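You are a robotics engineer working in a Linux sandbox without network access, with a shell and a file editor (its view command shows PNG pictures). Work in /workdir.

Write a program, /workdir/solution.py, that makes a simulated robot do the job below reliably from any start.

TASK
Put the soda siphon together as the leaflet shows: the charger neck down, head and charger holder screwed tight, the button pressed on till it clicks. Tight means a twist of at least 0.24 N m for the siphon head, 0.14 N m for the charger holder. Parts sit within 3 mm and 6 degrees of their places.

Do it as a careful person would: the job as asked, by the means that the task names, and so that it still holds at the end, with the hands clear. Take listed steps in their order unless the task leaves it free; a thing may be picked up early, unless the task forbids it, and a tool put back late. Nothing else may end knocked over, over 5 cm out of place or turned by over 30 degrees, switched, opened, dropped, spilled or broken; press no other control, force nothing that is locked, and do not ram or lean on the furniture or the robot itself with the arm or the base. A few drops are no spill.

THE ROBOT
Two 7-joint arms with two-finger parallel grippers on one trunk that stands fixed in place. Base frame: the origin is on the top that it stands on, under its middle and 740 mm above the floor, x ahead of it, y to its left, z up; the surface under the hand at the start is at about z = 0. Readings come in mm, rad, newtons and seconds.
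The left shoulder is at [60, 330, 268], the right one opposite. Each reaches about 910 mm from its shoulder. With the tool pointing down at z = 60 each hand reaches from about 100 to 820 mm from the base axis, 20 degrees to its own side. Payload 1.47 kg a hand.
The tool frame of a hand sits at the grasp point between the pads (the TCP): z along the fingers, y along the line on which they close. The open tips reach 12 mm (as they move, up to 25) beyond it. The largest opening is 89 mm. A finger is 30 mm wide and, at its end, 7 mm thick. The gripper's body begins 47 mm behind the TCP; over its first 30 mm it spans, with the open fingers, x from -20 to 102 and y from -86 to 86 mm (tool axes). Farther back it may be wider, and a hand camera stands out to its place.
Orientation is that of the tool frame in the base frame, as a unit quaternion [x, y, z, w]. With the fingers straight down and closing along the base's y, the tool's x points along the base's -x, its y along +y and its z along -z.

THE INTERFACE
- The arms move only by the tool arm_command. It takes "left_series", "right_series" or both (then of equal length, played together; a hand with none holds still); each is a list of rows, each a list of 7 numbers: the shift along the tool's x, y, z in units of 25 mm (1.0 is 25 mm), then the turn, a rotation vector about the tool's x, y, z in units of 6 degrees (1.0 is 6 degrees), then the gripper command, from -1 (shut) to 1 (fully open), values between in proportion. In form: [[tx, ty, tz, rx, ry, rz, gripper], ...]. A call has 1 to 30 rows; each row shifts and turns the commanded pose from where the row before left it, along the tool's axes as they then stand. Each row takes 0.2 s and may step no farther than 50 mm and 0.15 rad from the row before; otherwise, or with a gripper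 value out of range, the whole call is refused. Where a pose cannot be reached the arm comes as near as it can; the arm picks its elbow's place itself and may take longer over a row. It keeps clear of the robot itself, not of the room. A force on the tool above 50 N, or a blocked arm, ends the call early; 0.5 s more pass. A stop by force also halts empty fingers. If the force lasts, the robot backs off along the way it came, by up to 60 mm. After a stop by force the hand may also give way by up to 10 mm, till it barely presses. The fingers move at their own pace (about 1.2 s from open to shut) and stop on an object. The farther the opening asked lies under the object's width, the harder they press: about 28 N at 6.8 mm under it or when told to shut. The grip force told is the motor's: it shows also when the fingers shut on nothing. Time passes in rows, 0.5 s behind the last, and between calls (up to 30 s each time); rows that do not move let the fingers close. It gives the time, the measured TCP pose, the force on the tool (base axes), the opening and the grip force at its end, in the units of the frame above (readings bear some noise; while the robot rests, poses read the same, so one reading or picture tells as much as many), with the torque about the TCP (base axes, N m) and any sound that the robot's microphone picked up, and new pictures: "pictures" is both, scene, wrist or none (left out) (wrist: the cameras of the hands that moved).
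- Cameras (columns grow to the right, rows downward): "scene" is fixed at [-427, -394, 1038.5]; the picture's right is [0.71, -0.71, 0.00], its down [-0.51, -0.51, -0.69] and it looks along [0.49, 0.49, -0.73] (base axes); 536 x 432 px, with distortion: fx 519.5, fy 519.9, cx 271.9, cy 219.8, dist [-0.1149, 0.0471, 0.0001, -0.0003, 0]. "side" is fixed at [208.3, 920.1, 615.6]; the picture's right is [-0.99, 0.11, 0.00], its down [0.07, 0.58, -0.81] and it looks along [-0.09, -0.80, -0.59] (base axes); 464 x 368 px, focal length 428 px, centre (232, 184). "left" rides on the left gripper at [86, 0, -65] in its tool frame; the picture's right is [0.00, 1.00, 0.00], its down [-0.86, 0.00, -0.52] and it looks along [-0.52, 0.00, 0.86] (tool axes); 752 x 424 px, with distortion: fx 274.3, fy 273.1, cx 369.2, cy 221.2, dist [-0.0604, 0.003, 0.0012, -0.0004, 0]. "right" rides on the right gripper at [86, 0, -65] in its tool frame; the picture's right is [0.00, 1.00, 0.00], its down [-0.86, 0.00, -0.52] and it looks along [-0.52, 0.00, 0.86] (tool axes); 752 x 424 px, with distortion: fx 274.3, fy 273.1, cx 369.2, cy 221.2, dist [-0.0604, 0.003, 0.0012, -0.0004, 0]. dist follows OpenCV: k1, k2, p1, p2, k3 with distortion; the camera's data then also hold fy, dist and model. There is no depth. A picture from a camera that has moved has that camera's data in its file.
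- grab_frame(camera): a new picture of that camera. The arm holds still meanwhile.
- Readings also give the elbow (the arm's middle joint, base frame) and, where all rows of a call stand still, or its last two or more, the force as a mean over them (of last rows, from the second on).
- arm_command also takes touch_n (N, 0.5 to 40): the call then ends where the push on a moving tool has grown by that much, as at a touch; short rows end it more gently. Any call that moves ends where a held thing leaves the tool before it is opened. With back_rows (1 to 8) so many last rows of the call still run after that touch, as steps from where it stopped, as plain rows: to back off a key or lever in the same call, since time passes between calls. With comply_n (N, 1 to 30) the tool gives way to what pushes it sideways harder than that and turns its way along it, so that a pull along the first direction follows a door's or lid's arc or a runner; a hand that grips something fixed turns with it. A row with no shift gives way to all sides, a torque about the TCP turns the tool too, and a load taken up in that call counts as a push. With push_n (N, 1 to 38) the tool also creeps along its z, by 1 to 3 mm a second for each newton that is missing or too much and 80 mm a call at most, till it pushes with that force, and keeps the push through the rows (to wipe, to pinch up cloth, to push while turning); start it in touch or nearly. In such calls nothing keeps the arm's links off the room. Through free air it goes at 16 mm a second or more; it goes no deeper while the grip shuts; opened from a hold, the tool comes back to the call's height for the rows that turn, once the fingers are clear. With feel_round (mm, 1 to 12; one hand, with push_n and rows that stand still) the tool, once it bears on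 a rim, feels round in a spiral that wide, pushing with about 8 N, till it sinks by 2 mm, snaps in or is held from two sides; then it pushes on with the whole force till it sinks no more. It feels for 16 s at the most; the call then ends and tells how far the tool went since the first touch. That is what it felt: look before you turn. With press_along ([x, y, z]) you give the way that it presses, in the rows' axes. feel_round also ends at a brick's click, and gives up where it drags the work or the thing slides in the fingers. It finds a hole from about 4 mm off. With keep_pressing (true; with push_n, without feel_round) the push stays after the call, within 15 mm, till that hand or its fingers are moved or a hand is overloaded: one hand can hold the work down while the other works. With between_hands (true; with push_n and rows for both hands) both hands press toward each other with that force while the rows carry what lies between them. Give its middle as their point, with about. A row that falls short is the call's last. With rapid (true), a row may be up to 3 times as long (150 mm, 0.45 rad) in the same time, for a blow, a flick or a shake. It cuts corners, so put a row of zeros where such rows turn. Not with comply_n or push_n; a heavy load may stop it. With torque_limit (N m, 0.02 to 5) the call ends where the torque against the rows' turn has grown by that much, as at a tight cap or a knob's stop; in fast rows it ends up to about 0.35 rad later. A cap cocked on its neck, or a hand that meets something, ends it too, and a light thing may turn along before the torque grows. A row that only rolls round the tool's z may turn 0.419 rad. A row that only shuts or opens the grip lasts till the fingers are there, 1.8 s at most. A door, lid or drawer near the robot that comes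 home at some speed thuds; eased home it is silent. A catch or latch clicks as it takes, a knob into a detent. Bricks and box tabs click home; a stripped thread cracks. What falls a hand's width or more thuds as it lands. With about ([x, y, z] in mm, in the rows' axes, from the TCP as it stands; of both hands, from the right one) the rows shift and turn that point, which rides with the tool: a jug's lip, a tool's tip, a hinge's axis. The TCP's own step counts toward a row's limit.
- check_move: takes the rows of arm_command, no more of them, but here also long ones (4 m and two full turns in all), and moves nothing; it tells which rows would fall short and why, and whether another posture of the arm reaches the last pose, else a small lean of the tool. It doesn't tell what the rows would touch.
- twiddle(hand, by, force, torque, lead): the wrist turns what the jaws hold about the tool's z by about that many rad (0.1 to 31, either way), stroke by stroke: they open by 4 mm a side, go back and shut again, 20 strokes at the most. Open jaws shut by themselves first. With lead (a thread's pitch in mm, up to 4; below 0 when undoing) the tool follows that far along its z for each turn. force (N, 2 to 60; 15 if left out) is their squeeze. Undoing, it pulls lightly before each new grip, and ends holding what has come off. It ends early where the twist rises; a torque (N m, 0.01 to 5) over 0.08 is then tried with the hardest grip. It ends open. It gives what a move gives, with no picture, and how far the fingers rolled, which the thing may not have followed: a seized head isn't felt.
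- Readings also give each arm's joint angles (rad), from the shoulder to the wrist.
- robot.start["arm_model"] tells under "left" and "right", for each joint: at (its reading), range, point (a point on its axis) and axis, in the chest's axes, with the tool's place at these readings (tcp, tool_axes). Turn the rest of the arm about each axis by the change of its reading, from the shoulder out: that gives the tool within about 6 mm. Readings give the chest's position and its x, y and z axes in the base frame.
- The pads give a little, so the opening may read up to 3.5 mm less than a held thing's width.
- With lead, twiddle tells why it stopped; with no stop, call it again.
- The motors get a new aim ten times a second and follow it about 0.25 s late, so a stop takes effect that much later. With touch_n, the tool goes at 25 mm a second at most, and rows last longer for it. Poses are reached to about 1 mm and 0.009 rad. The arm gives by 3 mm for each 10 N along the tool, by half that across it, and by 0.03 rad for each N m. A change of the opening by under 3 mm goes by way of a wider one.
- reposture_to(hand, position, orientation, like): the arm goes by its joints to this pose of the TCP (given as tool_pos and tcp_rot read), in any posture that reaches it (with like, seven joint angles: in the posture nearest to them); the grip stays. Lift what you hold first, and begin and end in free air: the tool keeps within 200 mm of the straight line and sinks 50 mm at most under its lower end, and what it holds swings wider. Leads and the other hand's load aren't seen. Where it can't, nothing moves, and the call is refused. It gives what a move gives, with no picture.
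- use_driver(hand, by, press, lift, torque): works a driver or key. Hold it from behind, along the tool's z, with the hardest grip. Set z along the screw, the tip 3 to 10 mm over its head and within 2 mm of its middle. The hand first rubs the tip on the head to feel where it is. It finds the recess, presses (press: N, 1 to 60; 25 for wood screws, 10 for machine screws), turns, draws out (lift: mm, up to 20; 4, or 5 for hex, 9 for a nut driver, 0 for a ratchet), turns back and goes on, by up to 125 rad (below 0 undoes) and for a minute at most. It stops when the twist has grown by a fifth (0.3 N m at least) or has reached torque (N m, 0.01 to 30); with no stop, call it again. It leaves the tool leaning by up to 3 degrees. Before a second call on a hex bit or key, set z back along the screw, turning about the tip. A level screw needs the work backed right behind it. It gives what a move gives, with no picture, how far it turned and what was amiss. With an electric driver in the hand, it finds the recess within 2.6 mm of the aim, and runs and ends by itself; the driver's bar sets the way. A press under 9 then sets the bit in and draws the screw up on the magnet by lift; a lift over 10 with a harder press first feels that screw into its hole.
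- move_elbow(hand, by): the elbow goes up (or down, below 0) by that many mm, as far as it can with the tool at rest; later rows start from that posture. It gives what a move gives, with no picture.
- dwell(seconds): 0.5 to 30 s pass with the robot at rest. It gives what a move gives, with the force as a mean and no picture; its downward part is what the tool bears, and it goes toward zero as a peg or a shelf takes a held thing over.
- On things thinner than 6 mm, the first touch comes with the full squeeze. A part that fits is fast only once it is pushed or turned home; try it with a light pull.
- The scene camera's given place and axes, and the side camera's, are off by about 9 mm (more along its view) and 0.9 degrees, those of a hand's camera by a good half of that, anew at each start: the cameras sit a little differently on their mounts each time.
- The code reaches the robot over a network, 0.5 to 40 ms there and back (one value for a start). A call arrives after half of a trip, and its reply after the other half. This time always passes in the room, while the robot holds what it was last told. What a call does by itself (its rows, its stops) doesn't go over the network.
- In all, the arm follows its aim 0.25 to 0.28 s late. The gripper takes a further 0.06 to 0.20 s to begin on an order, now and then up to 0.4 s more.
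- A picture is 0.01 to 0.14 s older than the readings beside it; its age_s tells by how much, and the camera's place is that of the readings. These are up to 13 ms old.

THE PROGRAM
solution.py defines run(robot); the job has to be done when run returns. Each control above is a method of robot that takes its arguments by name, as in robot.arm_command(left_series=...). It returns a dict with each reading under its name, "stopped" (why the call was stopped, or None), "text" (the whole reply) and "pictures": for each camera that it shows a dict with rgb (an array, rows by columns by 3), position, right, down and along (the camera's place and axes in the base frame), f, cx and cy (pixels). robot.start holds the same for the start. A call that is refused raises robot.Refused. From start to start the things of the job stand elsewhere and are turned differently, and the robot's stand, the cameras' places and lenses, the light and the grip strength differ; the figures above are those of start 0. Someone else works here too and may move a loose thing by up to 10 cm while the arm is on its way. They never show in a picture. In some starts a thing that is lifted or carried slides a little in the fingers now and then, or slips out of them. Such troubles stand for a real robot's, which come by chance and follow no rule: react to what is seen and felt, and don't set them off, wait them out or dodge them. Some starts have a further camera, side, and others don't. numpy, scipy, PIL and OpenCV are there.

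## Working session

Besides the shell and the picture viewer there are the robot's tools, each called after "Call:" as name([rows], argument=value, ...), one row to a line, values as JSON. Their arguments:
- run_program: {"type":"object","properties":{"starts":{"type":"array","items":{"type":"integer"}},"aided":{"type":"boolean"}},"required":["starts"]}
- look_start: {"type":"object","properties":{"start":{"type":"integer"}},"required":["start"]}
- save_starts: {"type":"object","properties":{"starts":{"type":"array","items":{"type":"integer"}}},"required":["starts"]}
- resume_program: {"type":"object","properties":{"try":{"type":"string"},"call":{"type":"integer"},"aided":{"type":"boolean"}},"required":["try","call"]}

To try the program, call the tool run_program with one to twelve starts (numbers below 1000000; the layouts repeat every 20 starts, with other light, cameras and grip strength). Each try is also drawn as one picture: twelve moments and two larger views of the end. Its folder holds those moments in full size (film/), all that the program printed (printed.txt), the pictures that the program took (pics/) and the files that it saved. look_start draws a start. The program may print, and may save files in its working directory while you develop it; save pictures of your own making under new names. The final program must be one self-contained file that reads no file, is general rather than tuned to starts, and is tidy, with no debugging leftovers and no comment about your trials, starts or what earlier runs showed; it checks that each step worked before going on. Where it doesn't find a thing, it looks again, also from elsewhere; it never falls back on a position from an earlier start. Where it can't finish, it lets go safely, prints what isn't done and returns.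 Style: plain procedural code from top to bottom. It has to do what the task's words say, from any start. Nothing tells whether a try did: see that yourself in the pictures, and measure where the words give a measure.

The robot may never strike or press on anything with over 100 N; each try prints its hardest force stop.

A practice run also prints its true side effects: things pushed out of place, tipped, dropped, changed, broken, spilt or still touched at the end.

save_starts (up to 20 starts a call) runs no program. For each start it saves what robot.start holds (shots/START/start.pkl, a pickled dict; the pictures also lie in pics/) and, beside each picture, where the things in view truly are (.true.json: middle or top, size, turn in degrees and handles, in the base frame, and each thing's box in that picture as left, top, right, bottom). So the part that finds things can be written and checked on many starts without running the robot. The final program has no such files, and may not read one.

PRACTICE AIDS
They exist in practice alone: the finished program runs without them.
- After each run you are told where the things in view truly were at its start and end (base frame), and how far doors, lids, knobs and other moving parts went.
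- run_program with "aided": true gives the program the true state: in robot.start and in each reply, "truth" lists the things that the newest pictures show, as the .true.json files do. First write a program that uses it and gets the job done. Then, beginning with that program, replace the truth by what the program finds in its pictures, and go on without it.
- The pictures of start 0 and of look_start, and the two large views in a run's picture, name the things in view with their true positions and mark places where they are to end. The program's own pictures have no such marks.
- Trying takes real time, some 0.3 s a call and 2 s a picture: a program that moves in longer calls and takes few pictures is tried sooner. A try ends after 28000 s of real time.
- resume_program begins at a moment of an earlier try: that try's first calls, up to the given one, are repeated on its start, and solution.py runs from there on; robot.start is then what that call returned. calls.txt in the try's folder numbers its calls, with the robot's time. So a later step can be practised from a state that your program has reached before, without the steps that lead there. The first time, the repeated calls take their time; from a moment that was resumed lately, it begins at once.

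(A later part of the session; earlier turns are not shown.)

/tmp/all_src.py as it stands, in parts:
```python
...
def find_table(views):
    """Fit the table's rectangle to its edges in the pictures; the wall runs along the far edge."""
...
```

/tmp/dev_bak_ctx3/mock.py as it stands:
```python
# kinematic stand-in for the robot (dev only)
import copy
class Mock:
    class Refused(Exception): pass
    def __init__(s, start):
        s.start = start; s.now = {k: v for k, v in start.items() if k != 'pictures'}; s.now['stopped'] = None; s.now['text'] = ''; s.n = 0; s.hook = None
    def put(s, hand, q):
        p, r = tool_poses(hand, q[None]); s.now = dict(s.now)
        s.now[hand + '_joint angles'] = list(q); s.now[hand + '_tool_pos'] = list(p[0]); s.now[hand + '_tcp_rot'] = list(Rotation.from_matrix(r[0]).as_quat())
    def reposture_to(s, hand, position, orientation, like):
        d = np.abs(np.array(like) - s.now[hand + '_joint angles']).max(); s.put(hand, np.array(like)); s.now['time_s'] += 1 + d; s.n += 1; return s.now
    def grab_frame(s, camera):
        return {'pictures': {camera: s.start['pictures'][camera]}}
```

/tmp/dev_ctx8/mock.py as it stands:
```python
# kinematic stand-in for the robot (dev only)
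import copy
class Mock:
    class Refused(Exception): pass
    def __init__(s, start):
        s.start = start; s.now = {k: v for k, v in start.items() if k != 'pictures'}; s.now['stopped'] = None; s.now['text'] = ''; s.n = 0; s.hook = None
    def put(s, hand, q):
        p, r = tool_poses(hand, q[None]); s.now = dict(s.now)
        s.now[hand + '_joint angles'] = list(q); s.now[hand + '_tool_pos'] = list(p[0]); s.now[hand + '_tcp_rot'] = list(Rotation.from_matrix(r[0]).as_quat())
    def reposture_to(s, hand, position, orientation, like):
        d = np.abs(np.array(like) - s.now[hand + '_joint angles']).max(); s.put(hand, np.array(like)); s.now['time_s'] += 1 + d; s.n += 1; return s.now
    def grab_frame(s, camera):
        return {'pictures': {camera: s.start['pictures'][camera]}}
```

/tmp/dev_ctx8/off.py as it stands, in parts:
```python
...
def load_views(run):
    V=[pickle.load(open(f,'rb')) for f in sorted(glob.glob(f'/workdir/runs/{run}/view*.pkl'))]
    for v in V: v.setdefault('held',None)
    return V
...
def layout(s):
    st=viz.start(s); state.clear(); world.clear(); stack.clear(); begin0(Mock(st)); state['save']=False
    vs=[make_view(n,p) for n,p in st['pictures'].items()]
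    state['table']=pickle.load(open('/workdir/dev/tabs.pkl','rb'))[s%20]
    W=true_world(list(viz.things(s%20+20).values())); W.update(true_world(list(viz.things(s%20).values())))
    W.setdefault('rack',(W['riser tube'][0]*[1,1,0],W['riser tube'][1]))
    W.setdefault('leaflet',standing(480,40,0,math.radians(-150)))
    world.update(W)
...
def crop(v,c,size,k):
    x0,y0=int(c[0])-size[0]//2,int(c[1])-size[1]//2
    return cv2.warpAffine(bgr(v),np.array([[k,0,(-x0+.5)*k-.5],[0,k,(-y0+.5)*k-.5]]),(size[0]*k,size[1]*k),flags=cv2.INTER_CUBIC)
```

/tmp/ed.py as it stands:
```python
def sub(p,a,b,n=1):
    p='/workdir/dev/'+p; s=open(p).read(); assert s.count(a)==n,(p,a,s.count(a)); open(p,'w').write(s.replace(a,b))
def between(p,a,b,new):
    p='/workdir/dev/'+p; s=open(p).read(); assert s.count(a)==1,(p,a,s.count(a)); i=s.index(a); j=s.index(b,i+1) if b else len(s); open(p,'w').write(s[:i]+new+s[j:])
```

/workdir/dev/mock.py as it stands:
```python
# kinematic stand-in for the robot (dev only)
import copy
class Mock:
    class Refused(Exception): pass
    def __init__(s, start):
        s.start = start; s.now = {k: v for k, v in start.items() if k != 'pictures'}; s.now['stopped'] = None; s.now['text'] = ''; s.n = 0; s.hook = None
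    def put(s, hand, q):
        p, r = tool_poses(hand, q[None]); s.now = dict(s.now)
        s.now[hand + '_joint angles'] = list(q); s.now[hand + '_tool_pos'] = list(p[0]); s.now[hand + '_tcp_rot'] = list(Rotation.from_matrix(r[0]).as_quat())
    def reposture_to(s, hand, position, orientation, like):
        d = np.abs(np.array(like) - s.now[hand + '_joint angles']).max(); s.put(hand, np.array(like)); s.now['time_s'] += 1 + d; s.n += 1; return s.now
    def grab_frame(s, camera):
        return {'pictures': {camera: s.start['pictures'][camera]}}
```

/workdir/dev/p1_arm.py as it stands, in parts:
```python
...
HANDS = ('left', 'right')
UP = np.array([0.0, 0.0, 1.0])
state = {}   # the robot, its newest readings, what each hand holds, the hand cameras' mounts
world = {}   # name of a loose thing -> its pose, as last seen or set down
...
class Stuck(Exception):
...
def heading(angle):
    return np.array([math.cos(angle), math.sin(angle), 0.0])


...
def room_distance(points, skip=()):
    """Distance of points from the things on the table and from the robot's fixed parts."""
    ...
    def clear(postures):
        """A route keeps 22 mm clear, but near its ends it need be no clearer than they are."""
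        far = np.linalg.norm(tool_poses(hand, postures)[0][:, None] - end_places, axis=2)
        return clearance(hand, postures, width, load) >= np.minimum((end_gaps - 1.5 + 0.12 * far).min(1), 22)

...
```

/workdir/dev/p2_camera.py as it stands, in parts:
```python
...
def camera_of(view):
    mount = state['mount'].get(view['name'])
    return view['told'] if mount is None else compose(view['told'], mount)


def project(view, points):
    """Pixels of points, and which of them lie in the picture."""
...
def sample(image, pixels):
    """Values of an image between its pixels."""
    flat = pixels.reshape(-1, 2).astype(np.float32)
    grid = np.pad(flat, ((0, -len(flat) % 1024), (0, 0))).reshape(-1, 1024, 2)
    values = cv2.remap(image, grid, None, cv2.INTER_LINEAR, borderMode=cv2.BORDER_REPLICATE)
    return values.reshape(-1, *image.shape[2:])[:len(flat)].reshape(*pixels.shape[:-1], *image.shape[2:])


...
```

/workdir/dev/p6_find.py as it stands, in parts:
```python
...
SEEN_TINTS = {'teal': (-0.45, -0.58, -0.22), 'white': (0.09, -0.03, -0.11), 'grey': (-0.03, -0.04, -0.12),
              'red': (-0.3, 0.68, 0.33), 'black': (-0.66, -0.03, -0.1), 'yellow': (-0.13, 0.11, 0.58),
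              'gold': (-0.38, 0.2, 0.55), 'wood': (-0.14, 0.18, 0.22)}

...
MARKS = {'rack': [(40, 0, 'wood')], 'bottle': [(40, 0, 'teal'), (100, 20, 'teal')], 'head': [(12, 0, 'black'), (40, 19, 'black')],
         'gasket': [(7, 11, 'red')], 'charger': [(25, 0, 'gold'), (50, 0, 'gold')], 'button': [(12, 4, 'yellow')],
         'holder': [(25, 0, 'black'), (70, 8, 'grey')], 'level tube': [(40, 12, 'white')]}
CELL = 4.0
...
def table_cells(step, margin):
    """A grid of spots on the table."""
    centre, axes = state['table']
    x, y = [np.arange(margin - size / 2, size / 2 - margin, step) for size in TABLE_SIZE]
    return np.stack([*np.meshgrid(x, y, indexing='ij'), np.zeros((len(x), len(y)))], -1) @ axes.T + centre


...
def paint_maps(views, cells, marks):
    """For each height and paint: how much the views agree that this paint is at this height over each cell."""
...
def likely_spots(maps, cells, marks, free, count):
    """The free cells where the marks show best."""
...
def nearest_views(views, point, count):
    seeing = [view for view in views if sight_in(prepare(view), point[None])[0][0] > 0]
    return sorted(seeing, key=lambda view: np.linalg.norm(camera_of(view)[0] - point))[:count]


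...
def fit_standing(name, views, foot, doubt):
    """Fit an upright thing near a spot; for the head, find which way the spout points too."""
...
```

```bash
cd /workdir; cat > /tmp/t71.py <<'EOF'
import sys; sys.path.insert(0,'/workdir/dev')
exec(open('/workdir/dev/off.py').read())
run=sys.argv[1]; s=int(run.split('start')[1])
V=load_views(run); layout(s%20); T=dict(world)
last=V[-1]; world.clear(); world.update(last['world']); state['mount']=last['mounts']
H=[v for v in V if v['name'] in HANDS]
foot=T['level tube'][0]
print('true',foot, len(H))
cells=table_cells(CELL,5)
for n in (14,len(H)):
    maps=paint_maps(H[:n],cells,{(40,'white')})
    feet=likely_spots(maps,cells,MARKS['level tube'],room_distance(cells+UP*20)>2,20)
    print(n,[ (tuple(f[:2].round()), ) for f in feet])
    i=np.unravel_index(np.linalg.norm(cells-foot,axis=-1).argmin(),cells.shape[:2])
    print(maps[40,'white'][i[0]-5:i[0]+6,i[1]-5:i[1]+6])
    print('fit at truth',fit_standing('level tube',H[:n],foot,4.0))
ims=[]
for v in nearest_views(H,foot+UP*30,8):
    c=project(v,foot+UP*20)[0]; ims.append(crop(v,c,(100,100),3))
    p=project(v,foot+UP*41+12*heading(1.0))[0]; print(v['n'],np.linalg.norm(camera_of(v)[0]-foot).round(), sample(v['tints'],p[None]), sample(v['rgb'],p[None]), sample(v['rgb'],project(v,foot+50*heading(1.0))[0][None]))
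while len(ims)<8: ims.append(ims[0]*0)
cv2.imwrite('/workdir/v/%s.png'%sys.argv[2],np.vstack([np.hstack(ims[:4]),np.hstack(ims[4:])]))
EOF
python /tmp/t71.py 037_start40 a; python /tmp/t71.py 037_start46 b
```

```text
true [ 99. 508.   0.] 30
14 [((np.float64(18.0), np.float64(-370.0)),), ((np.float64(422.0), np.float64(158.0)),), ((np.float64(414.0), np.float64(70.0)),), ((np.float64(74.0), np.float64(386.0)),), ((np.float64(54.0), np.float64(-278.0)),), ((np.float64(418.0), np.float64(134.0)),), ((np.float64(754.0), np.float64(382.0)),), ((np.float64(410.0), np.float64(-10.0)),), ((np.float64(714.0), np.float64(-482.0)),), ((np.float64(66.0), np.float64(278.0)),), ((np.float64(758.0), np.float64(270.0)),), ((np.float64(94.0), np.float64(510.0)),), ((np.float64(466.0), np.float64(-122.0)),), ((np.float64(-6.0), np.float64(806.0)),), ((np.float64(-54.0), np.float64(806.0)),), ((np.float64(750.0), np.float64(730.0)),), ((np.float64(526.0), np.float64(-126.0)),), ((np.float64(586.0), np.float64(806.0)),), ((np.float64(206.0), np.float64(806.0)),), ((np.float64(774.0), np.float64(218.0)),)]
[[0.43 0.43 0.42 0.44 0.51 0.56 0.57 0.59 0.53 0.51 0.52]
 [0.38 0.41 0.49 0.75 0.83 0.8  0.83 0.81 0.61 0.52 0.52]
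 [0.35 0.49 0.82 0.61 0.48 0.46 0.5  0.67 0.81 0.49 0.46]
 [0.34 0.73 0.61 0.53 0.62 0.59 0.55 0.49 0.72 0.61 0.38]
 [0.34 0.79 0.52 0.63 0.11 0.05 0.33 0.55 0.56 0.81 0.37]
 [0.38 0.71 0.55 0.4  0.08 0.06 0.13 0.65 0.55 0.84 0.4 ]
 [0.3  0.69 0.57 0.62 0.2  0.17 0.32 0.64 0.61 0.76 0.37]
 [0.19 0.7  0.59 0.63 0.67 0.59 0.7  0.55 0.73 0.46 0.33]
 [0.16 0.38 0.7  0.64 0.57 0.55 0.56 0.68 0.72 0.3  0.28]
 [0.14 0.16 0.37 0.65 0.78 0.82 0.86 0.54 0.25 0.23 0.26]
 [0.11 0.14 0.18 0.23 0.28 0.31 0.21 0.19 0.2  0.2  0.23]]
fit at truth ((array([ 98.16, 508.55,   0.  ]), array([[1., 0., 0.],
       [0., 1., 0.],
       [0., 0., 1.]])), np.float64(0.6353615458787875))
30 [((np.float64(774.0), np.float64(-126.0)),), ((np.float64(414.0), np.float64(70.0)),), ((np.float64(774.0), np.float64(226.0)),), ((np.float64(58.0), np.float64(-278.0)),), ((np.float64(70.0), np.float64(382.0)),), ((np.float64(422.0), np.float64(158.0)),), ((np.float64(82.0), np.float64(-378.0)),), ((np.float64(774.0), np.float64(162.0)),), ((np.float64(418.0), np.float64(134.0)),), ((np.float64(754.0), np.float64(382.0)),), ((np.float64(410.0), np.float64(-10.0)),), ((np.float64(66.0), np.float64(278.0)),), ((np.float64(526.0), np.float64(-126.0)),), ((np.float64(98.0), np.float64(510.0)),), ((np.float64(546.0), np.float64(-130.0)),), ((np.float64(18.0), np.float64(-370.0)),), ((np.float64(758.0), np.float64(-482.0)),), ((np.float64(466.0), np.float64(-122.0)),), ((np.float64(-62.0), np.float64(42.0)),), ((np.float64(-62.0), np.float64(310.0)),)]
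[[0.44 0.45 0.47 0.53 0.59 0.62 0.6  0.57 0.52 0.51 0.51]
 [0.4  0.44 0.56 0.78 0.83 0.81 0.84 0.77 0.57 0.5  0.5 ]
 [0.37 0.54 0.82 0.63 0.53 0.51 0.54 0.7  0.79 0.5  0.48]
 [0.37 0.75 0.62 0.58 0.64 0.58 0.56 0.51 0.75 0.63 0.44]
 [0.4  0.77 0.58 0.65 0.12 0.06 0.3  0.54 0.57 0.8  0.43]
 [0.42 0.71 0.59 0.43 0.07 0.06 0.12 0.64 0.58 0.86 0.44]
 [0.33 0.72 0.59 0.64 0.18 0.14 0.28 0.64 0.62 0.8  0.4 ]
 [0.21 0.66 0.63 0.64 0.68 0.61 0.69 0.57 0.75 0.54 0.35]
 [0.16 0.33 0.7  0.65 0.59 0.58 0.59 0.71 0.73 0.34 0.3 ]
 [0.15 0.15 0.31 0.62 0.77 0.81 0.84 0.54 0.26 0.24 0.25]
 [0.13 0.14 0.15 0.19 0.23 0.24 0.19 0.17 0.2  0.2  0.22]]
fit at truth ((array([ 97.94, 508.62,   0.  ]), array([[1., 0., 0.],
       [0., 1., 0.],
       [0., 0., 1.]])), np.float64(0.6698495983289566))
27 450.0 [[ 0.17 -0.06 -0.14]] [[215 204 184]] [[184 166 128]]
17 458.0 [[ 0.22 -0.07 -0.14]] [[192 182 162]] [[162 144 109]]
5 470.0 [[ 0.21 -0.06 -0.14]] [[215 203 181]] [[176 156 119]]
8 482.0 [[ 0.23 -0.07 -0.16]] [[221 210 194]] [[189 172 138]]
25 488.0 [[ 0.18 -0.06 -0.15]] [[195 185 168]] [[165 149 117]]
6 488.0 [[ 0.22 -0.06 -0.15]] [[223 211 191]] [[187 168 129]]
7 514.0 [[ 0.17 -0.05 -0.14]] [[214 203 187]] [[182 165 131]]
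26 536.0 [[ 0.2  -0.06 -0.15]] [[214 202 186]] [[181 165 131]]
true [416. 676.   0.] 30
14 [((np.float64(77.0), np.float64(-274.0)),), ((np.float64(369.0), np.float64(193.0)),), ((np.float64(324.0), np.float64(125.0)),), ((np.float64(418.0), np.float64(263.0)),), ((np.float64(644.0), np.float64(-87.0)),), ((np.float64(91.0), np.float64(373.0)),), ((np.float64(225.0), np.float64(-499.0)),), ((np.float64(416.0), np.float64(676.0)),), ((np.float64(240.0), np.float64(4.0)),), ((np.float64(687.0), np.float64(-45.0)),), ((np.float64(296.0), np.float64(-429.0)),), ((np.float64(283.0), np.float64(69.0)),), ((np.float64(279.0), np.float64(-446.0)),), ((np.float64(890.0), np.float64(154.0)),), ((np.float64(67.0), np.float64(277.0)),), ((np.float64(252.0), np.float64(21.0)),), ((np.float64(944.0), np.float64(207.0)),), ((np.float64(6.0), np.float64(-299.0)),), ((np.float64(995.0), np.float64(258.0)),), ((np.float64(-129.0), np.float64(-207.0)),)]
[[0.42 0.42 0.43 0.47 0.48 0.48 0.47 0.44 0.42 0.43 0.44]
 [0.48 0.49 0.55 0.81 0.9  0.87 0.88 0.8  0.52 0.42 0.42]
 [0.45 0.54 0.86 0.74 0.66 0.67 0.65 0.7  0.89 0.48 0.39]
 [0.47 0.78 0.74 0.66 0.78 0.46 0.75 0.7  0.72 0.79 0.36]
 [0.61 0.83 0.67 0.79 0.08 0.04 0.22 0.82 0.66 0.91 0.38]
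 [0.62 0.83 0.66 0.71 0.05 0.05 0.23 0.82 0.66 0.89 0.44]
 [0.6  0.88 0.68 0.79 0.14 0.12 0.41 0.81 0.68 0.92 0.39]
 [0.49 0.87 0.81 0.7  0.78 0.73 0.8  0.67 0.78 0.71 0.31]
 [0.32 0.49 0.83 0.86 0.73 0.69 0.69 0.8  0.83 0.32 0.24]
 [0.17 0.22 0.23 0.4  0.78 0.91 0.85 0.49 0.23 0.2  0.21]
 [0.13 0.17 0.12 0.09 0.11 0.15 0.15 0.17 0.18 0.18 0.21]]
fit at truth ((array([415.8 , 676.21,   0.  ]), array([[1., 0., 0.],
       [0., 1., 0.],
       [0., 0., 1.]])), np.float64(0.5764592118049788))
30 [((np.float64(71.0), np.float64(-280.0)),), ((np.float64(418.0), np.float64(263.0)),), ((np.float64(369.0), np.float64(193.0)),), ((np.float64(644.0), np.float64(-87.0)),), ((np.float64(324.0), np.float64(125.0)),), ((np.float64(94.0), np.float64(370.0)),), ((np.float64(416.0), np.float64(676.0)),), ((np.float64(687.0), np.float64(-45.0)),), ((np.float64(342.0), np.float64(-384.0)),), ((np.float64(279.0), np.float64(-446.0)),), ((np.float64(296.0), np.float64(-429.0)),), ((np.float64(240.0), np.float64(4.0)),), ((np.float64(62.0), np.float64(277.0)),), ((np.float64(283.0), np.float64(69.0)),), ((np.float64(927.0), np.float64(196.0)),), ((np.float64(1011.0), np.float64(459.0)),), ((np.float64(1012.0), np.float64(280.0)),), ((np.float64(252.0), np.float64(21.0)),), ((np.float64(890.0), np.float64(154.0)),), ((np.float64(228.0), np.float64(-496.0)),)]
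[[0.4  0.39 0.39 0.39 0.4  0.4  0.4  0.37 0.36 0.38 0.39]
 [0.43 0.44 0.51 0.77 0.9  0.88 0.88 0.74 0.46 0.37 0.36]
 [0.45 0.55 0.87 0.74 0.65 0.66 0.68 0.74 0.88 0.44 0.34]
 [0.5  0.77 0.74 0.66 0.77 0.53 0.77 0.7  0.75 0.76 0.34]
 [0.59 0.85 0.66 0.8  0.13 0.06 0.25 0.82 0.68 0.9  0.37]
 [0.6  0.85 0.67 0.74 0.08 0.07 0.25 0.82 0.68 0.89 0.41]
 [0.57 0.88 0.69 0.82 0.23 0.21 0.44 0.82 0.68 0.91 0.35]
 [0.42 0.81 0.8  0.71 0.81 0.77 0.82 0.68 0.77 0.7  0.29]
 [0.32 0.45 0.82 0.84 0.72 0.69 0.69 0.78 0.82 0.31 0.23]
 [0.2  0.24 0.26 0.44 0.8  0.91 0.86 0.52 0.25 0.2  0.21]
 [0.14 0.17 0.14 0.1  0.13 0.16 0.17 0.17 0.18 0.18 0.21]]
fit at truth ((array([416.27, 676.15,   0.  ]), array([[1., 0., 0.],
       [0., 1., 0.],
       [0., 0., 1.]])), np.float64(0.6183474372703692))
18 430.0 [[ 0.17 -0.05 -0.15]] [[241 234 221]] [[220 204 171]]
8 450.0 [[ 0.16 -0.05 -0.15]] [[239 231 220]] [[218 203 171]]
6 479.0 [[ 0.17 -0.05 -0.15]] [[252 245 234]] [[228 212 180]]
17 481.0 [[ 0.23 -0.07 -0.16]] [[237 230 218]] [[213 198 166]]
26 489.0 [[ 0.18 -0.06 -0.15]] [[214 208 196]] [[194 180 149]]
19 495.0 [[ 0.17 -0.05 -0.15]] [[211 205 196]] [[190 177 149]]
7 511.0 [[ 0.15 -0.05 -0.13]] [[251 245 231]] [[229 213 179]]
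10 525.0 [[ 0.17 -0.05 -0.14]] [[218 211 201]] [[197 185 158]]
```

```bash
cd /workdir; ls -d runs/0{25,26,27,30,31,35,37}_* | tr '\n' ' '; cat > /tmp/t72.py <<'EOF'
import sys; sys.path.insert(0,'/workdir/dev')
exec(open('/workdir/dev/off.py').read())
log=lambda *a:None
def first_survey(run):
    s=int(run.split('start')[1]); files=sorted(glob.glob(f'/workdir/runs/{run}/view*.pkl'))
    V=[]
    for f in files:
        v=pickle.load(open(f,'rb'))
        if v['mounts']: break
        v.setdefault('held',None); V.append(v)
    if not v['mounts']: return None
    layout(s%20); T=dict(world); world.clear(); state['mount']={}
    find_table([x for x in V if x['t']<0.01])
    state['mount']=v['mounts']; world['leaflet']=v['world']['leaflet']
    if 'rack' in v['world']: world['rack']=v['world']['rack']
    return [x for x in V if x['name'] in HANDS],T
if __name__=='__main__':
  for run in sys.argv[1:]:
    r=first_survey(run)
    if not r: continue
    H,T=r
    foot=T['level tube'][0]
    tt=[]
    for v in nearest_views(H,foot+UP*40,5):
        tt.append(sample(v['tints'],project(v,(foot+UP*41)[None])[0])[0])
    print(run,len(H),np.mean(tt,0),np.std(tt,0))
EOF
python /tmp/t72.py $(ls runs | grep '^037\|^035')
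```

```text
runs/025_start20 runs/025_start21 runs/025_start22 runs/025_start23 runs/025_start24 runs/025_start25 runs/025_start26 runs/025_start28 runs/025_start29 runs/025_start30 runs/025_start32 runs/025_start39 runs/026_start22 runs/026_start23 runs/026_start29 runs/026_start31 runs/026_start33 runs/026_start35 runs/026_start37 runs/026_start39 runs/027_start21 runs/027_start27 runs/027_start31 runs/027_start34 runs/027_start35 runs/027_start36 runs/027_start37 runs/027_start39 runs/030_start20 runs/030_start24 runs/030_start25 runs/030_start28 runs/030_start30 runs/030_start32 runs/030_start37 runs/030_start38 runs/031_start22 runs/031_start28 runs/031_start30 runs/031_start36 runs/031_start37 runs/031_start38 runs/035_start20 runs/035_start22 runs/035_start24 runs/035_start26 runs/035_start28 runs/035_start30 runs/035_start33 runs/035_start38 runs/037_start40 runs/037_start41 runs/037_start42 runs/037_start43 runs/037_start44 runs/037_start45 runs/037_start46 runs/037_start47 035_start20 14 [-0.46 -0.02 -0.09] [0.16 0.   0.01]
035_start22 14 [-0.46 -0.01 -0.07] [0.13 0.01 0.02]
035_start24 14 [-0.39 -0.01 -0.06] [0.06 0.   0.02]
035_start26 14 [-0.37 -0.01 -0.07] [0.1  0.01 0.01]
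035_start28 14 [-0.52 -0.02 -0.07] [0.17 0.01 0.02]
035_start30 14 [-0.46 -0.04 -0.1 ] [0.1  0.01 0.01]
035_start33 14 [-0.38 -0.03 -0.08] [0.1  0.03 0.03]
035_start38 14 [-0.46 -0.02 -0.08] [0.09 0.01 0.02]
037_start40 14 [-0.44 -0.03 -0.09] [0.2  0.01 0.02]
037_start41 14 [-0.36 -0.04 -0.09] [0.11 0.01 0.02]
037_start42 14 [-0.43 -0.02 -0.07] [0.12 0.   0.01]
037_start43 14 [-0.39 -0.02 -0.07] [0.21 0.01 0.02]
037_start44 14 [-0.43 -0.02 -0.08] [0.08 0.01 0.02]
037_start45 14 [-0.41 -0.03 -0.09] [0.1  0.01 0.01]
037_start46 14 [-0.44 -0.03 -0.09] [0.03 0.01 0.02]
037_start47 14 [-0.43 -0.03 -0.09] [0.12 0.01 0.01]
```

View /workdir/v/a.png

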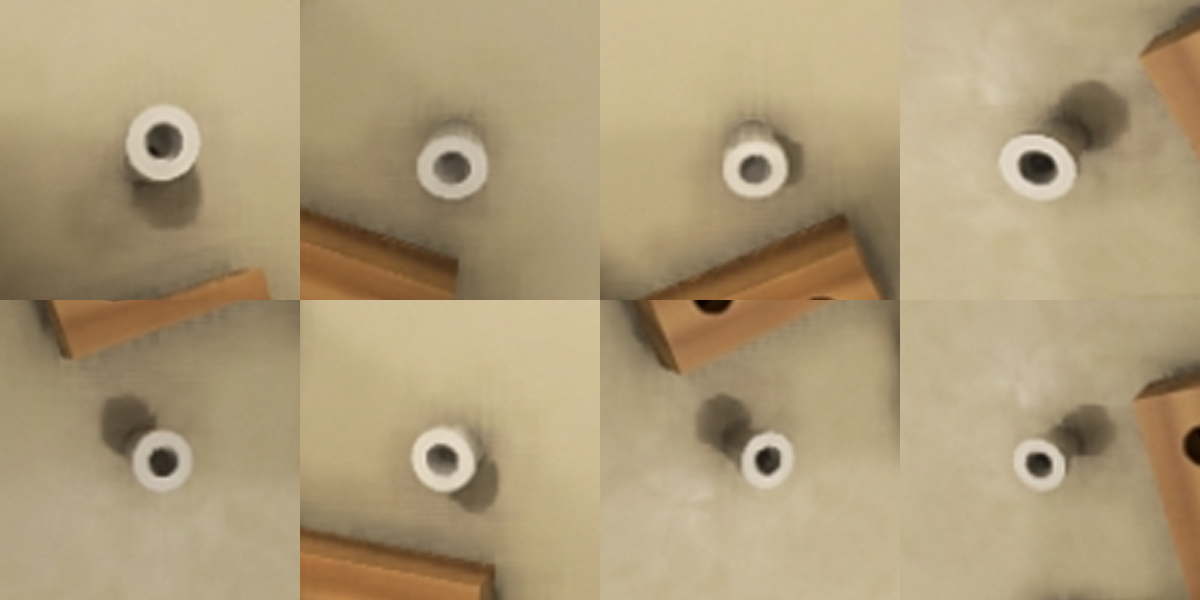

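```bash
cd /workdir; cat > /tmp/t73.py <<'EOF'
__name__='x'
exec(open('/tmp/t72.py').read())
SEEN_TINTS['hole']=(-0.42,-0.02,-0.08)
SEEN_TINTS['white2']=(0.16,-0.05,-0.14)
alts={'lt2':('level tube',[(40,12,'white'),(40,0,'hole')]),'lt3':('level tube',[(40,13,'white2'),(40,0,'hole')])}
for run in sys.argv[1:]:
    try: r=first_survey(run)
    except Exception as e: print(run,'err',repr(e)); continue
    if not r: continue
    H,T=r
    cells=table_cells(CELL,5)
    todo={n:(n,m) for n,m in MARKS.items() if n!='rack'}|alts
    maps=paint_maps(H,cells,{(h,p) for n,m in todo.values() for h,_,p in m})
    out=[]
    for key,(n,m) in todo.items():
        feet=likely_spots(maps,cells,m,room_distance(cells+UP*20)>2,60)
        d=np.linalg.norm((feet-T[n][0])[:,:2],axis=1)
        k=np.flatnonzero(d<12)
        out.append('%s %s/%d'%(key,k[0] if len(k) else 'NONE',len(feet)))
        if key==n and n!='level tube': world[n]=T[n]
    print(run,' '.join(out),flush=True)
EOF
R=$(ls runs | grep '^025\|^026\|^027\|^030\|^031\|^035\|^037'); A=$(echo "$R" | awk 'NR%2==0'); B=$(echo "$R" | awk 'NR%2==1'); (timeout 560 python /tmp/t73.py $A > /tmp/o1.txt 2>&1 &  timeout 560 python /tmp/t73.py $B > /tmp/o2.txt 2>&1; wait); cat /tmp/o1.txt /tmp/o2.txt | sort
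```

```text
025_start20 bottle 0/2 head 0/50 gasket 0/1 charger 0/4 button 0/2 holder 1/60 level tube 0/60 lt2 0/60 lt3 0/60
025_start22 bottle 0/3 head 0/28 gasket 0/1 charger 0/4 button 0/4 holder 2/60 level tube 0/60 lt2 0/60 lt3 0/60
025_start24 bottle 0/2 head 0/23 gasket 0/1 charger 0/4 button 0/2 holder 2/60 level tube 0/60 lt2 0/60 lt3 0/60
025_start25 bottle 0/1 head 0/22 gasket 0/1 charger 0/4 button 0/2 holder 0/60 level tube 0/60 lt2 0/60 lt3 0/60
025_start26 bottle 0/2 head 0/20 gasket 0/1 charger 0/3 button 0/3 holder 0/60 level tube 0/60 lt2 0/60 lt3 0/60
025_start28 bottle 0/1 head 0/25 gasket 0/1 charger 0/2 button 0/4 holder 0/60 level tube 0/60 lt2 0/60 lt3 0/60
025_start30 bottle 0/2 head 0/28 gasket 0/1 charger 0/2 button 0/2 holder 0/60 level tube 0/60 lt2 0/60 lt3 0/60
025_start32 bottle 0/2 head 0/20 gasket 0/2 charger 0/2 button 0/3 holder 0/60 level tube 0/60 lt2 0/60 lt3 0/60
026_start22 bottle 0/2 head 0/25 gasket 0/1 charger 0/4 button 0/3 holder 1/60 level tube 0/60 lt2 0/60 lt3 0/60
026_start23 bottle 0/2 head 0/16 gasket 0/1 charger 0/5 button 0/2 holder 0/48 level tube 0/60 lt2 0/60 lt3 0/60
026_start29 bottle 0/2 head 0/33 gasket 0/2 charger 0/5 button 0/3 holder 0/60 level tube 0/60 lt2 0/60 lt3 0/60
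026_start31 bottle 0/2 head 0/27 gasket 0/2 charger 0/4 button 0/4 holder 0/57 level tube 1/60 lt2 0/60 lt3 0/60
026_start33 bottle 0/2 head 0/28 gasket 0/1 charger 0/3 button 0/3 holder 0/60 level tube 0/60 lt2 0/60 lt3 0/60
026_start35 bottle 0/2 head 0/27 gasket 0/1 charger 0/2 button 0/3 holder 0/60 level tube 0/60 lt2 0/60 lt3 0/60
026_start37 bottle 0/1 head 0/23 gasket 0/1 charger 0/4 button 0/3 holder 0/60 level tube 1/60 lt2 0/60 lt3 0/60
026_start39 bottle 0/2 head 0/30 gasket 0/1 charger 0/2 button 0/2 holder 0/53 level tube 9/60 lt2 0/60 lt3 0/60
027_start21 bottle 0/2 head 0/24 gasket 0/1 charger 0/3 button 0/2 holder 0/60 level tube 0/60 lt2 0/60 lt3 0/60
027_start27 bottle 0/1 head 0/24 gasket 0/1 charger 0/2 button 0/2 holder 0/60 level tube 0/60 lt2 0/60 lt3 0/60
027_start31 bottle 0/2 head 1/29 gasket 0/2 charger 0/5 button 0/4 holder 0/56 level tube 1/60 lt2 0/60 lt3 0/60
027_start34 bottle 0/2 head 0/23 gasket 0/1 charger 0/2 button 0/2 holder 0/57 level tube 0/60 lt2 0/60 lt3 0/60
027_start35 bottle 0/2 head 0/20 gasket 0/1 charger 0/2 button 0/3 holder 0/60 level tube 0/60 lt2 0/60 lt3 0/60
027_start36 bottle 0/2 head 0/30 gasket 0/1 charger 0/4 button 0/2 holder 0/60 level tube 0/60 lt2 0/60 lt3 0/60
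027_start37 bottle 0/1 head 0/21 gasket 0/1 charger 0/4 button 0/3 holder 0/60 level tube 1/60 lt2 0/60 lt3 0/60
027_start39 bottle 0/2 head 0/28 gasket 0/1 charger 0/2 button 0/3 holder 0/56 level tube 9/60 lt2 0/60 lt3 0/60
030_start20 bottle 0/2 head 0/26 gasket 0/1 charger 0/4 button 0/2 holder 0/60 level tube 0/60 lt2 0/60 lt3 0/60
030_start24 bottle 0/1 head 0/20 gasket 0/1 charger 0/3 button 0/2 holder 0/60 level tube 0/60 lt2 0/60 lt3 0/60
030_start25 bottle 0/1 head 0/25 gasket 0/1 charger 0/4 button 0/2 holder 1/60 level tube 0/60 lt2 0/60 lt3 0/60
030_start28 bottle 0/1 head 0/22 gasket 0/1 charger 0/3 button 0/4 holder 0/60 level tube 0/60 lt2 0/60 lt3 0/60
030_start30 bottle 0/2 head 0/28 gasket 0/1 charger 0/2 button 0/3 holder 0/60 level tube 0/60 lt2 0/60 lt3 0/60
030_start32 bottle 0/2 head 0/23 gasket 0/2 charger 0/2 button 0/3 holder 0/60 level tube 0/60 lt2 0/60 lt3 0/60
030_start37 bottle 0/1 head 0/19 gasket 0/1 charger 0/4 button 0/3 holder 0/60 level tube 1/60 lt2 0/60 lt3 0/60
030_start38 bottle 0/2 head 0/32 gasket 0/1 charger 0/4 button 0/3 holder 7/60 level tube 0/60 lt2 0/60 lt3 0/60
031_start22 bottle 0/3 head 0/29 gasket 0/1 charger 0/4 button 0/4 holder 1/60 level tube 0/60 lt2 0/60 lt3 0/60
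031_start28 bottle 0/1 head 0/23 gasket 0/1 charger 0/3 button 0/4 holder 0/60 level tube 0/60 lt2 0/60 lt3 0/60
031_start30 bottle 0/2 head 0/25 gasket 0/1 charger 0/2 button 0/3 holder 0/60 level tube 0/60 lt2 0/60 lt3 0/60
031_start36 bottle 0/2 head 0/31 gasket 0/1 charger 0/4 button 0/2 holder 0/60 level tube 0/60 lt2 0/60 lt3 0/60
031_start37 bottle 0/1 head 0/18 gasket 0/1 charger 0/4 button 0/3 holder 0/60 level tube 0/60 lt2 0/60 lt3 0/60
031_start38 bottle 0/2 head 0/28 gasket 0/1 charger 0/5 button 0/3 holder 9/60 level tube 0/60 lt2 0/60 lt3 0/60
035_start20 bottle 0/3 head 0/26 gasket 0/1 charger 0/4 button 0/2 holder 0/60 level tube 1/60 lt2 0/60 lt3 0/60
035_start22 bottle 0/3 head 0/27 gasket 0/1 charger 0/4 button 0/4 holder 0/60 level tube 0/60 lt2 0/60 lt3 0/60
035_start24 bottle 0/1 head 0/16 gasket 0/1 charger 0/3 button 0/2 holder 0/60 level tube 0/60 lt2 0/60 lt3 0/60
035_start26 bottle 0/2 head 0/20 gasket 0/1 charger 0/3 button 0/4 holder 0/59 level tube 1/60 lt2 0/60 lt3 0/60
035_start28 bottle 0/1 head 0/24 gasket 0/1 charger 0/2 button 0/4 holder 0/60 level tube 0/60 lt2 0/60 lt3 0/60
035_start30 bottle 0/2 head 0/26 gasket 0/1 charger 0/2 button 0/3 holder 0/60 level tube 0/60 lt2 0/60 lt3 0/60
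035_start33 bottle 0/2 head 0/25 gasket 0/1 charger 0/3 button 0/2 holder 1/60 level tube 0/60 lt2 0/60 lt3 0/60
035_start38 bottle 0/2 head 0/29 gasket 0/1 charger 0/4 button 0/3 holder 5/60 level tube 0/60 lt2 0/60 lt3 0/60
037_start40 bottle 0/1 head NONE/21 gasket 0/1 charger 0/3 button 0/3 holder 0/60 level tube 10/60 lt2 0/60 lt3 0/60
037_start41 bottle 0/2 head 0/23 gasket 0/1 charger 0/2 button 0/3 holder 0/60 level tube 0/60 lt2 0/60 lt3 0/60
037_start42 bottle 0/2 head 0/31 gasket 0/1 charger 0/4 button 0/3 holder 1/60 level tube 0/60 lt2 0/60 lt3 0/60
037_start43 bottle 0/2 head 0/23 gasket 0/1 charger 0/3 button 0/5 holder 0/60 level tube 0/60 lt2 0/60 lt3 0/60
037_start44 bottle 0/1 head 0/22 gasket 0/1 charger 0/3 button 0/2 holder 0/60 level tube 0/60 lt2 0/60 lt3 0/60
037_start45 bottle 0/2 head 0/18 gasket 0/1 charger 0/2 button 0/2 holder 1/60 level tube 0/60 lt2 0/60 lt3 0/60
037_start46 bottle 0/2 head 0/27 gasket 0/1 charger 0/2 button 0/2 holder 0/60 level tube 11/60 lt2 0/60 lt3 0/60
037_start47 bottle 0/1 head 0/21 gasket 0/1 charger 0/2 button 0/2 holder 0/60 level tube 0/60 lt2 0/60 lt3 0/60
```

```bash
cd /workdir; cat > /tmp/e72.py <<'EOF'
exec(open('/tmp/ed.py').read())
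sub('p6_find.py', "'gold': (-0.38, 0.2, 0.55), 'wood': (-0.14, 0.18, 0.22)}", "'gold': (-0.38, 0.2, 0.55), 'wood': (-0.14, 0.18, 0.22), 'hole': (-0.42, -0.02, -0.08)}")
sub('p6_find.py', "'level tube': [(40, 12, 'white')]}", "'level tube': [(40, 12, 'white'), (40, 0, 'hole')]}")
EOF
python /tmp/e72.py
cat > /tmp/t74.py <<'EOF'
__name__='x'
exec(open('/tmp/t72.py').read())
for run in sys.argv[1:]:
    r=first_survey(run)
    H,T=r
    cells=table_cells(CELL,5)
    maps=paint_maps(H,cells,{(h,p) for m in MARKS.values() for h,_,p in m})
    out=[]; t0=time.time(); cnt=0
    for n,m in MARKS.items():
        if n=='rack': continue
        feet=likely_spots(maps,cells,m,room_distance(cells+UP*20)>2,30)
        fits=[fit_standing(n,H,f,4.0) for f in feet]; cnt+=len(fits)
        good=[np.linalg.norm((p[0]-T[n][0])[:2])<6 for p,_ in fits]
        k=good.index(True) if any(good) else None
        bad=max([(round(float(q),2),i) for i,((p,q),g) in enumerate(zip(fits,good)) if not g],default=None)
        out.append('%s %s d%.0f %.2f bad %s |'%(n[:5],k,np.linalg.norm((feet[k or 0]-T[n][0])[:2]),fits[k or 0][1],bad))
        world[n]=T[n]
    print(run,' '.join(out),'%.2fs'%((time.time()-t0)/cnt),flush=True)
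EOF
R=$(ls runs | grep '^035\|^037\|031_start38\|027_start3[19]'); A=$(echo "$R" | awk 'NR%2==0'); B=$(echo "$R" | awk 'NR%2==1'); (timeout 560 python /tmp/t74.py $A > /tmp/o1.txt 2>&1 &  timeout 560 python /tmp/t74.py $B > /tmp/o2.txt 2>&1; wait); cat /tmp/o1.txt /tmp/o2.txt | sort
```

```text
027_start31 bottl 0 d2 0.70 bad (-0.0, 1) | head 1 d7 0.42 bad (0.12, 15) | gaske 0 d3 0.70 bad (0.03, 1) | charg 0 d1 0.74 bad (0.2, 2) | butto 0 d2 0.76 bad (0.13, 1) | holde 0 d6 0.59 bad (0.12, 4) | level 0 d1 0.60 bad (0.12, 8) | 0.29s
027_start39 bottl 0 d5 0.70 bad (0.02, 1) | head 0 d3 0.67 bad (0.14, 2) | gaske 0 d2 0.67 bad None | charg 0 d2 0.74 bad (0.15, 1) | butto 0 d2 0.76 bad (0.11, 1) | holde 0 d4 0.59 bad (0.14, 1) | level 0 d3 0.61 bad (0.1, 26) | 0.30s
031_start38 bottl 0 d9 0.74 bad (0.05, 1) | head 0 d4 0.66 bad (0.1, 1) | gaske 0 d2 0.68 bad None | charg 0 d3 0.71 bad (0.18, 3) | butto 0 d2 0.75 bad (0.06, 1) | holde 9 d9 0.58 bad (0.12, 11) | level 0 d2 0.50 bad (0.09, 3) | 0.28s
035_start20 bottl 0 d4 0.72 bad (0.05, 2) | head 0 d5 0.54 bad (0.14, 13) | gaske 0 d1 0.74 bad None | charg 0 d1 0.74 bad (0.16, 3) | butto 0 d2 0.70 bad (0.13, 1) | holde 0 d4 0.56 bad (0.12, 3) | level 0 d2 0.60 bad (0.13, 15) | 0.28s
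035_start22 bottl 0 d4 0.69 bad (0.05, 1) | head 0 d5 0.54 bad (0.15, 16) | gaske 0 d1 0.75 bad None | charg 0 d1 0.76 bad (0.15, 2) | butto 0 d1 0.73 bad (0.13, 1) | holde 0 d8 0.58 bad (0.12, 24) | level 0 d2 0.59 bad (0.15, 5) | 0.31s
035_start24 bottl 0 d5 0.69 bad None | head 0 d2 0.65 bad (0.16, 8) | gaske 0 d0 0.76 bad None | charg 0 d2 0.76 bad (0.15, 1) | butto 0 d2 0.73 bad (0.03, 1) | holde 0 d5 0.58 bad (0.13, 6) | level 0 d1 0.55 bad (0.07, 23) | 0.34s
035_start26 bottl 0 d8 0.67 bad (0.03, 1) | head 0 d2 0.58 bad (0.24, 12) | gaske 0 d1 0.74 bad None | charg 0 d1 0.74 bad (0.12, 1) | butto 0 d2 0.73 bad (0.28, 2) | holde 0 d3 0.56 bad (0.11, 13) | level 0 d1 0.54 bad (0.09, 11) | 0.29s
035_start28 bottl 0 d3 0.66 bad None | head 0 d3 0.59 bad (0.13, 12) | gaske 0 d1 0.72 bad None | charg 0 d1 0.68 bad (0.24, 1) | butto 0 d3 0.70 bad (0.34, 3) | holde 0 d4 0.54 bad (0.16, 8) | level 0 d2 0.60 bad (0.25, 9) | 0.32s
035_start30 bottl 0 d6 0.64 bad (0.09, 1) | head 0 d5 0.62 bad (0.14, 24) | gaske 0 d1 0.70 bad None | charg 0 d2 0.71 bad (0.17, 1) | butto 0 d3 0.71 bad (0.07, 1) | holde 0 d10 0.61 bad (0.11, 11) | level 0 d1 0.60 bad (0.07, 6) | 0.30s
035_start33 bottl 0 d6 0.72 bad (0.02, 1) | head 0 d8 0.62 bad (0.15, 10) | gaske 0 d3 0.61 bad None | charg 0 d1 0.75 bad (0.21, 1) | butto 0 d3 0.72 bad (0.22, 1) | holde 1 d5 0.63 bad (0.1, 16) | level 0 d2 0.69 bad (0.11, 4) | 0.27s
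035_start38 bottl 0 d9 0.75 bad (0.04, 1) | head 0 d2 0.63 bad (0.13, 14) | gaske 0 d2 0.67 bad None | charg 0 d3 0.70 bad (0.17, 3) | butto 0 d2 0.75 bad (0.04, 2) | holde 5 d6 0.60 bad (0.11, 12) | level 0 d2 0.49 bad (0.14, 2) | 0.29s
037_start40 bottl 0 d3 0.71 bad None | head 0 d12 0.57 bad (0.14, 17) | gaske 0 d1 0.73 bad None | charg 0 d3 0.72 bad (0.11, 2) | butto 0 d1 0.70 bad (0.27, 1) | holde 0 d4 0.59 bad (0.15, 1) | level 0 d3 0.64 bad (0.19, 2) | 0.31s
037_start41 bottl 0 d5 0.70 bad (0.08, 1) | head 0 d8 0.64 bad (0.12, 2) | gaske 0 d1 0.68 bad None | charg 0 d1 0.71 bad (0.23, 1) | butto 0 d2 0.73 bad (0.29, 1) | holde 0 d5 0.59 bad (0.12, 7) | level 0 d3 0.59 bad (0.08, 10) | 0.32s
037_start42 bottl 0 d4 0.71 bad (0.03, 1) | head 0 d3 0.59 bad (0.14, 15) | gaske 0 d2 0.74 bad None | charg 0 d2 0.76 bad (0.15, 2) | butto 0 d3 0.73 bad (0.32, 1) | holde 1 d5 0.60 bad (0.11, 6) | level 0 d1 0.60 bad (0.15, 22) | 0.28s
037_start43 bottl 0 d4 0.66 bad (0.02, 1) | head 0 d1 0.62 bad (0.14, 3) | gaske 0 d3 0.74 bad None | charg 0 d2 0.69 bad (0.21, 2) | butto 0 d2 0.76 bad (0.15, 1) | holde 0 d6 0.67 bad (0.12, 11) | level 0 d2 0.55 bad (0.1, 23) | 0.25s
037_start44 bottl 0 d9 0.73 bad None | head 0 d2 0.68 bad (0.15, 4) | gaske 0 d2 0.74 bad None | charg 0 d1 0.75 bad (0.21, 1) | butto 0 d2 0.77 bad (0.27, 1) | holde 0 d3 0.62 bad (0.1, 14) | level 0 d2 0.60 bad (0.06, 16) | 0.28s
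037_start45 bottl 0 d8 0.70 bad (0.03, 1) | head 0 d3 0.61 bad (0.14, 13) | gaske 0 d4 0.67 bad None | charg 0 d1 0.72 bad (0.11, 1) | butto 0 d2 0.69 bad (0.02, 1) | holde 1 d2 0.62 bad (0.21, 3) | level 0 d2 0.61 bad (0.11, 1) | 0.18s
037_start46 bottl 0 d9 0.66 bad (0.03, 1) | head 0 d3 0.60 bad (0.12, 7) | gaske 0 d2 0.75 bad None | charg 0 d4 0.68 bad (0.18, 1) | butto 0 d1 0.75 bad (0.14, 1) | holde 0 d5 0.58 bad (0.14, 13) | level 0 d2 0.57 bad (0.07, 1) | 0.18s
037_start47 bottl 0 d6 0.68 bad None | head 0 d6 0.64 bad (0.14, 2) | gaske 0 d3 0.75 bad None | charg 0 d1 0.72 bad (0.13, 1) | butto 0 d2 0.76 bad (0.31, 1) | holde 0 d3 0.64 bad (0.17, 4) | level 0 d4 0.64 bad (0.21, 14) | 0.21s
```

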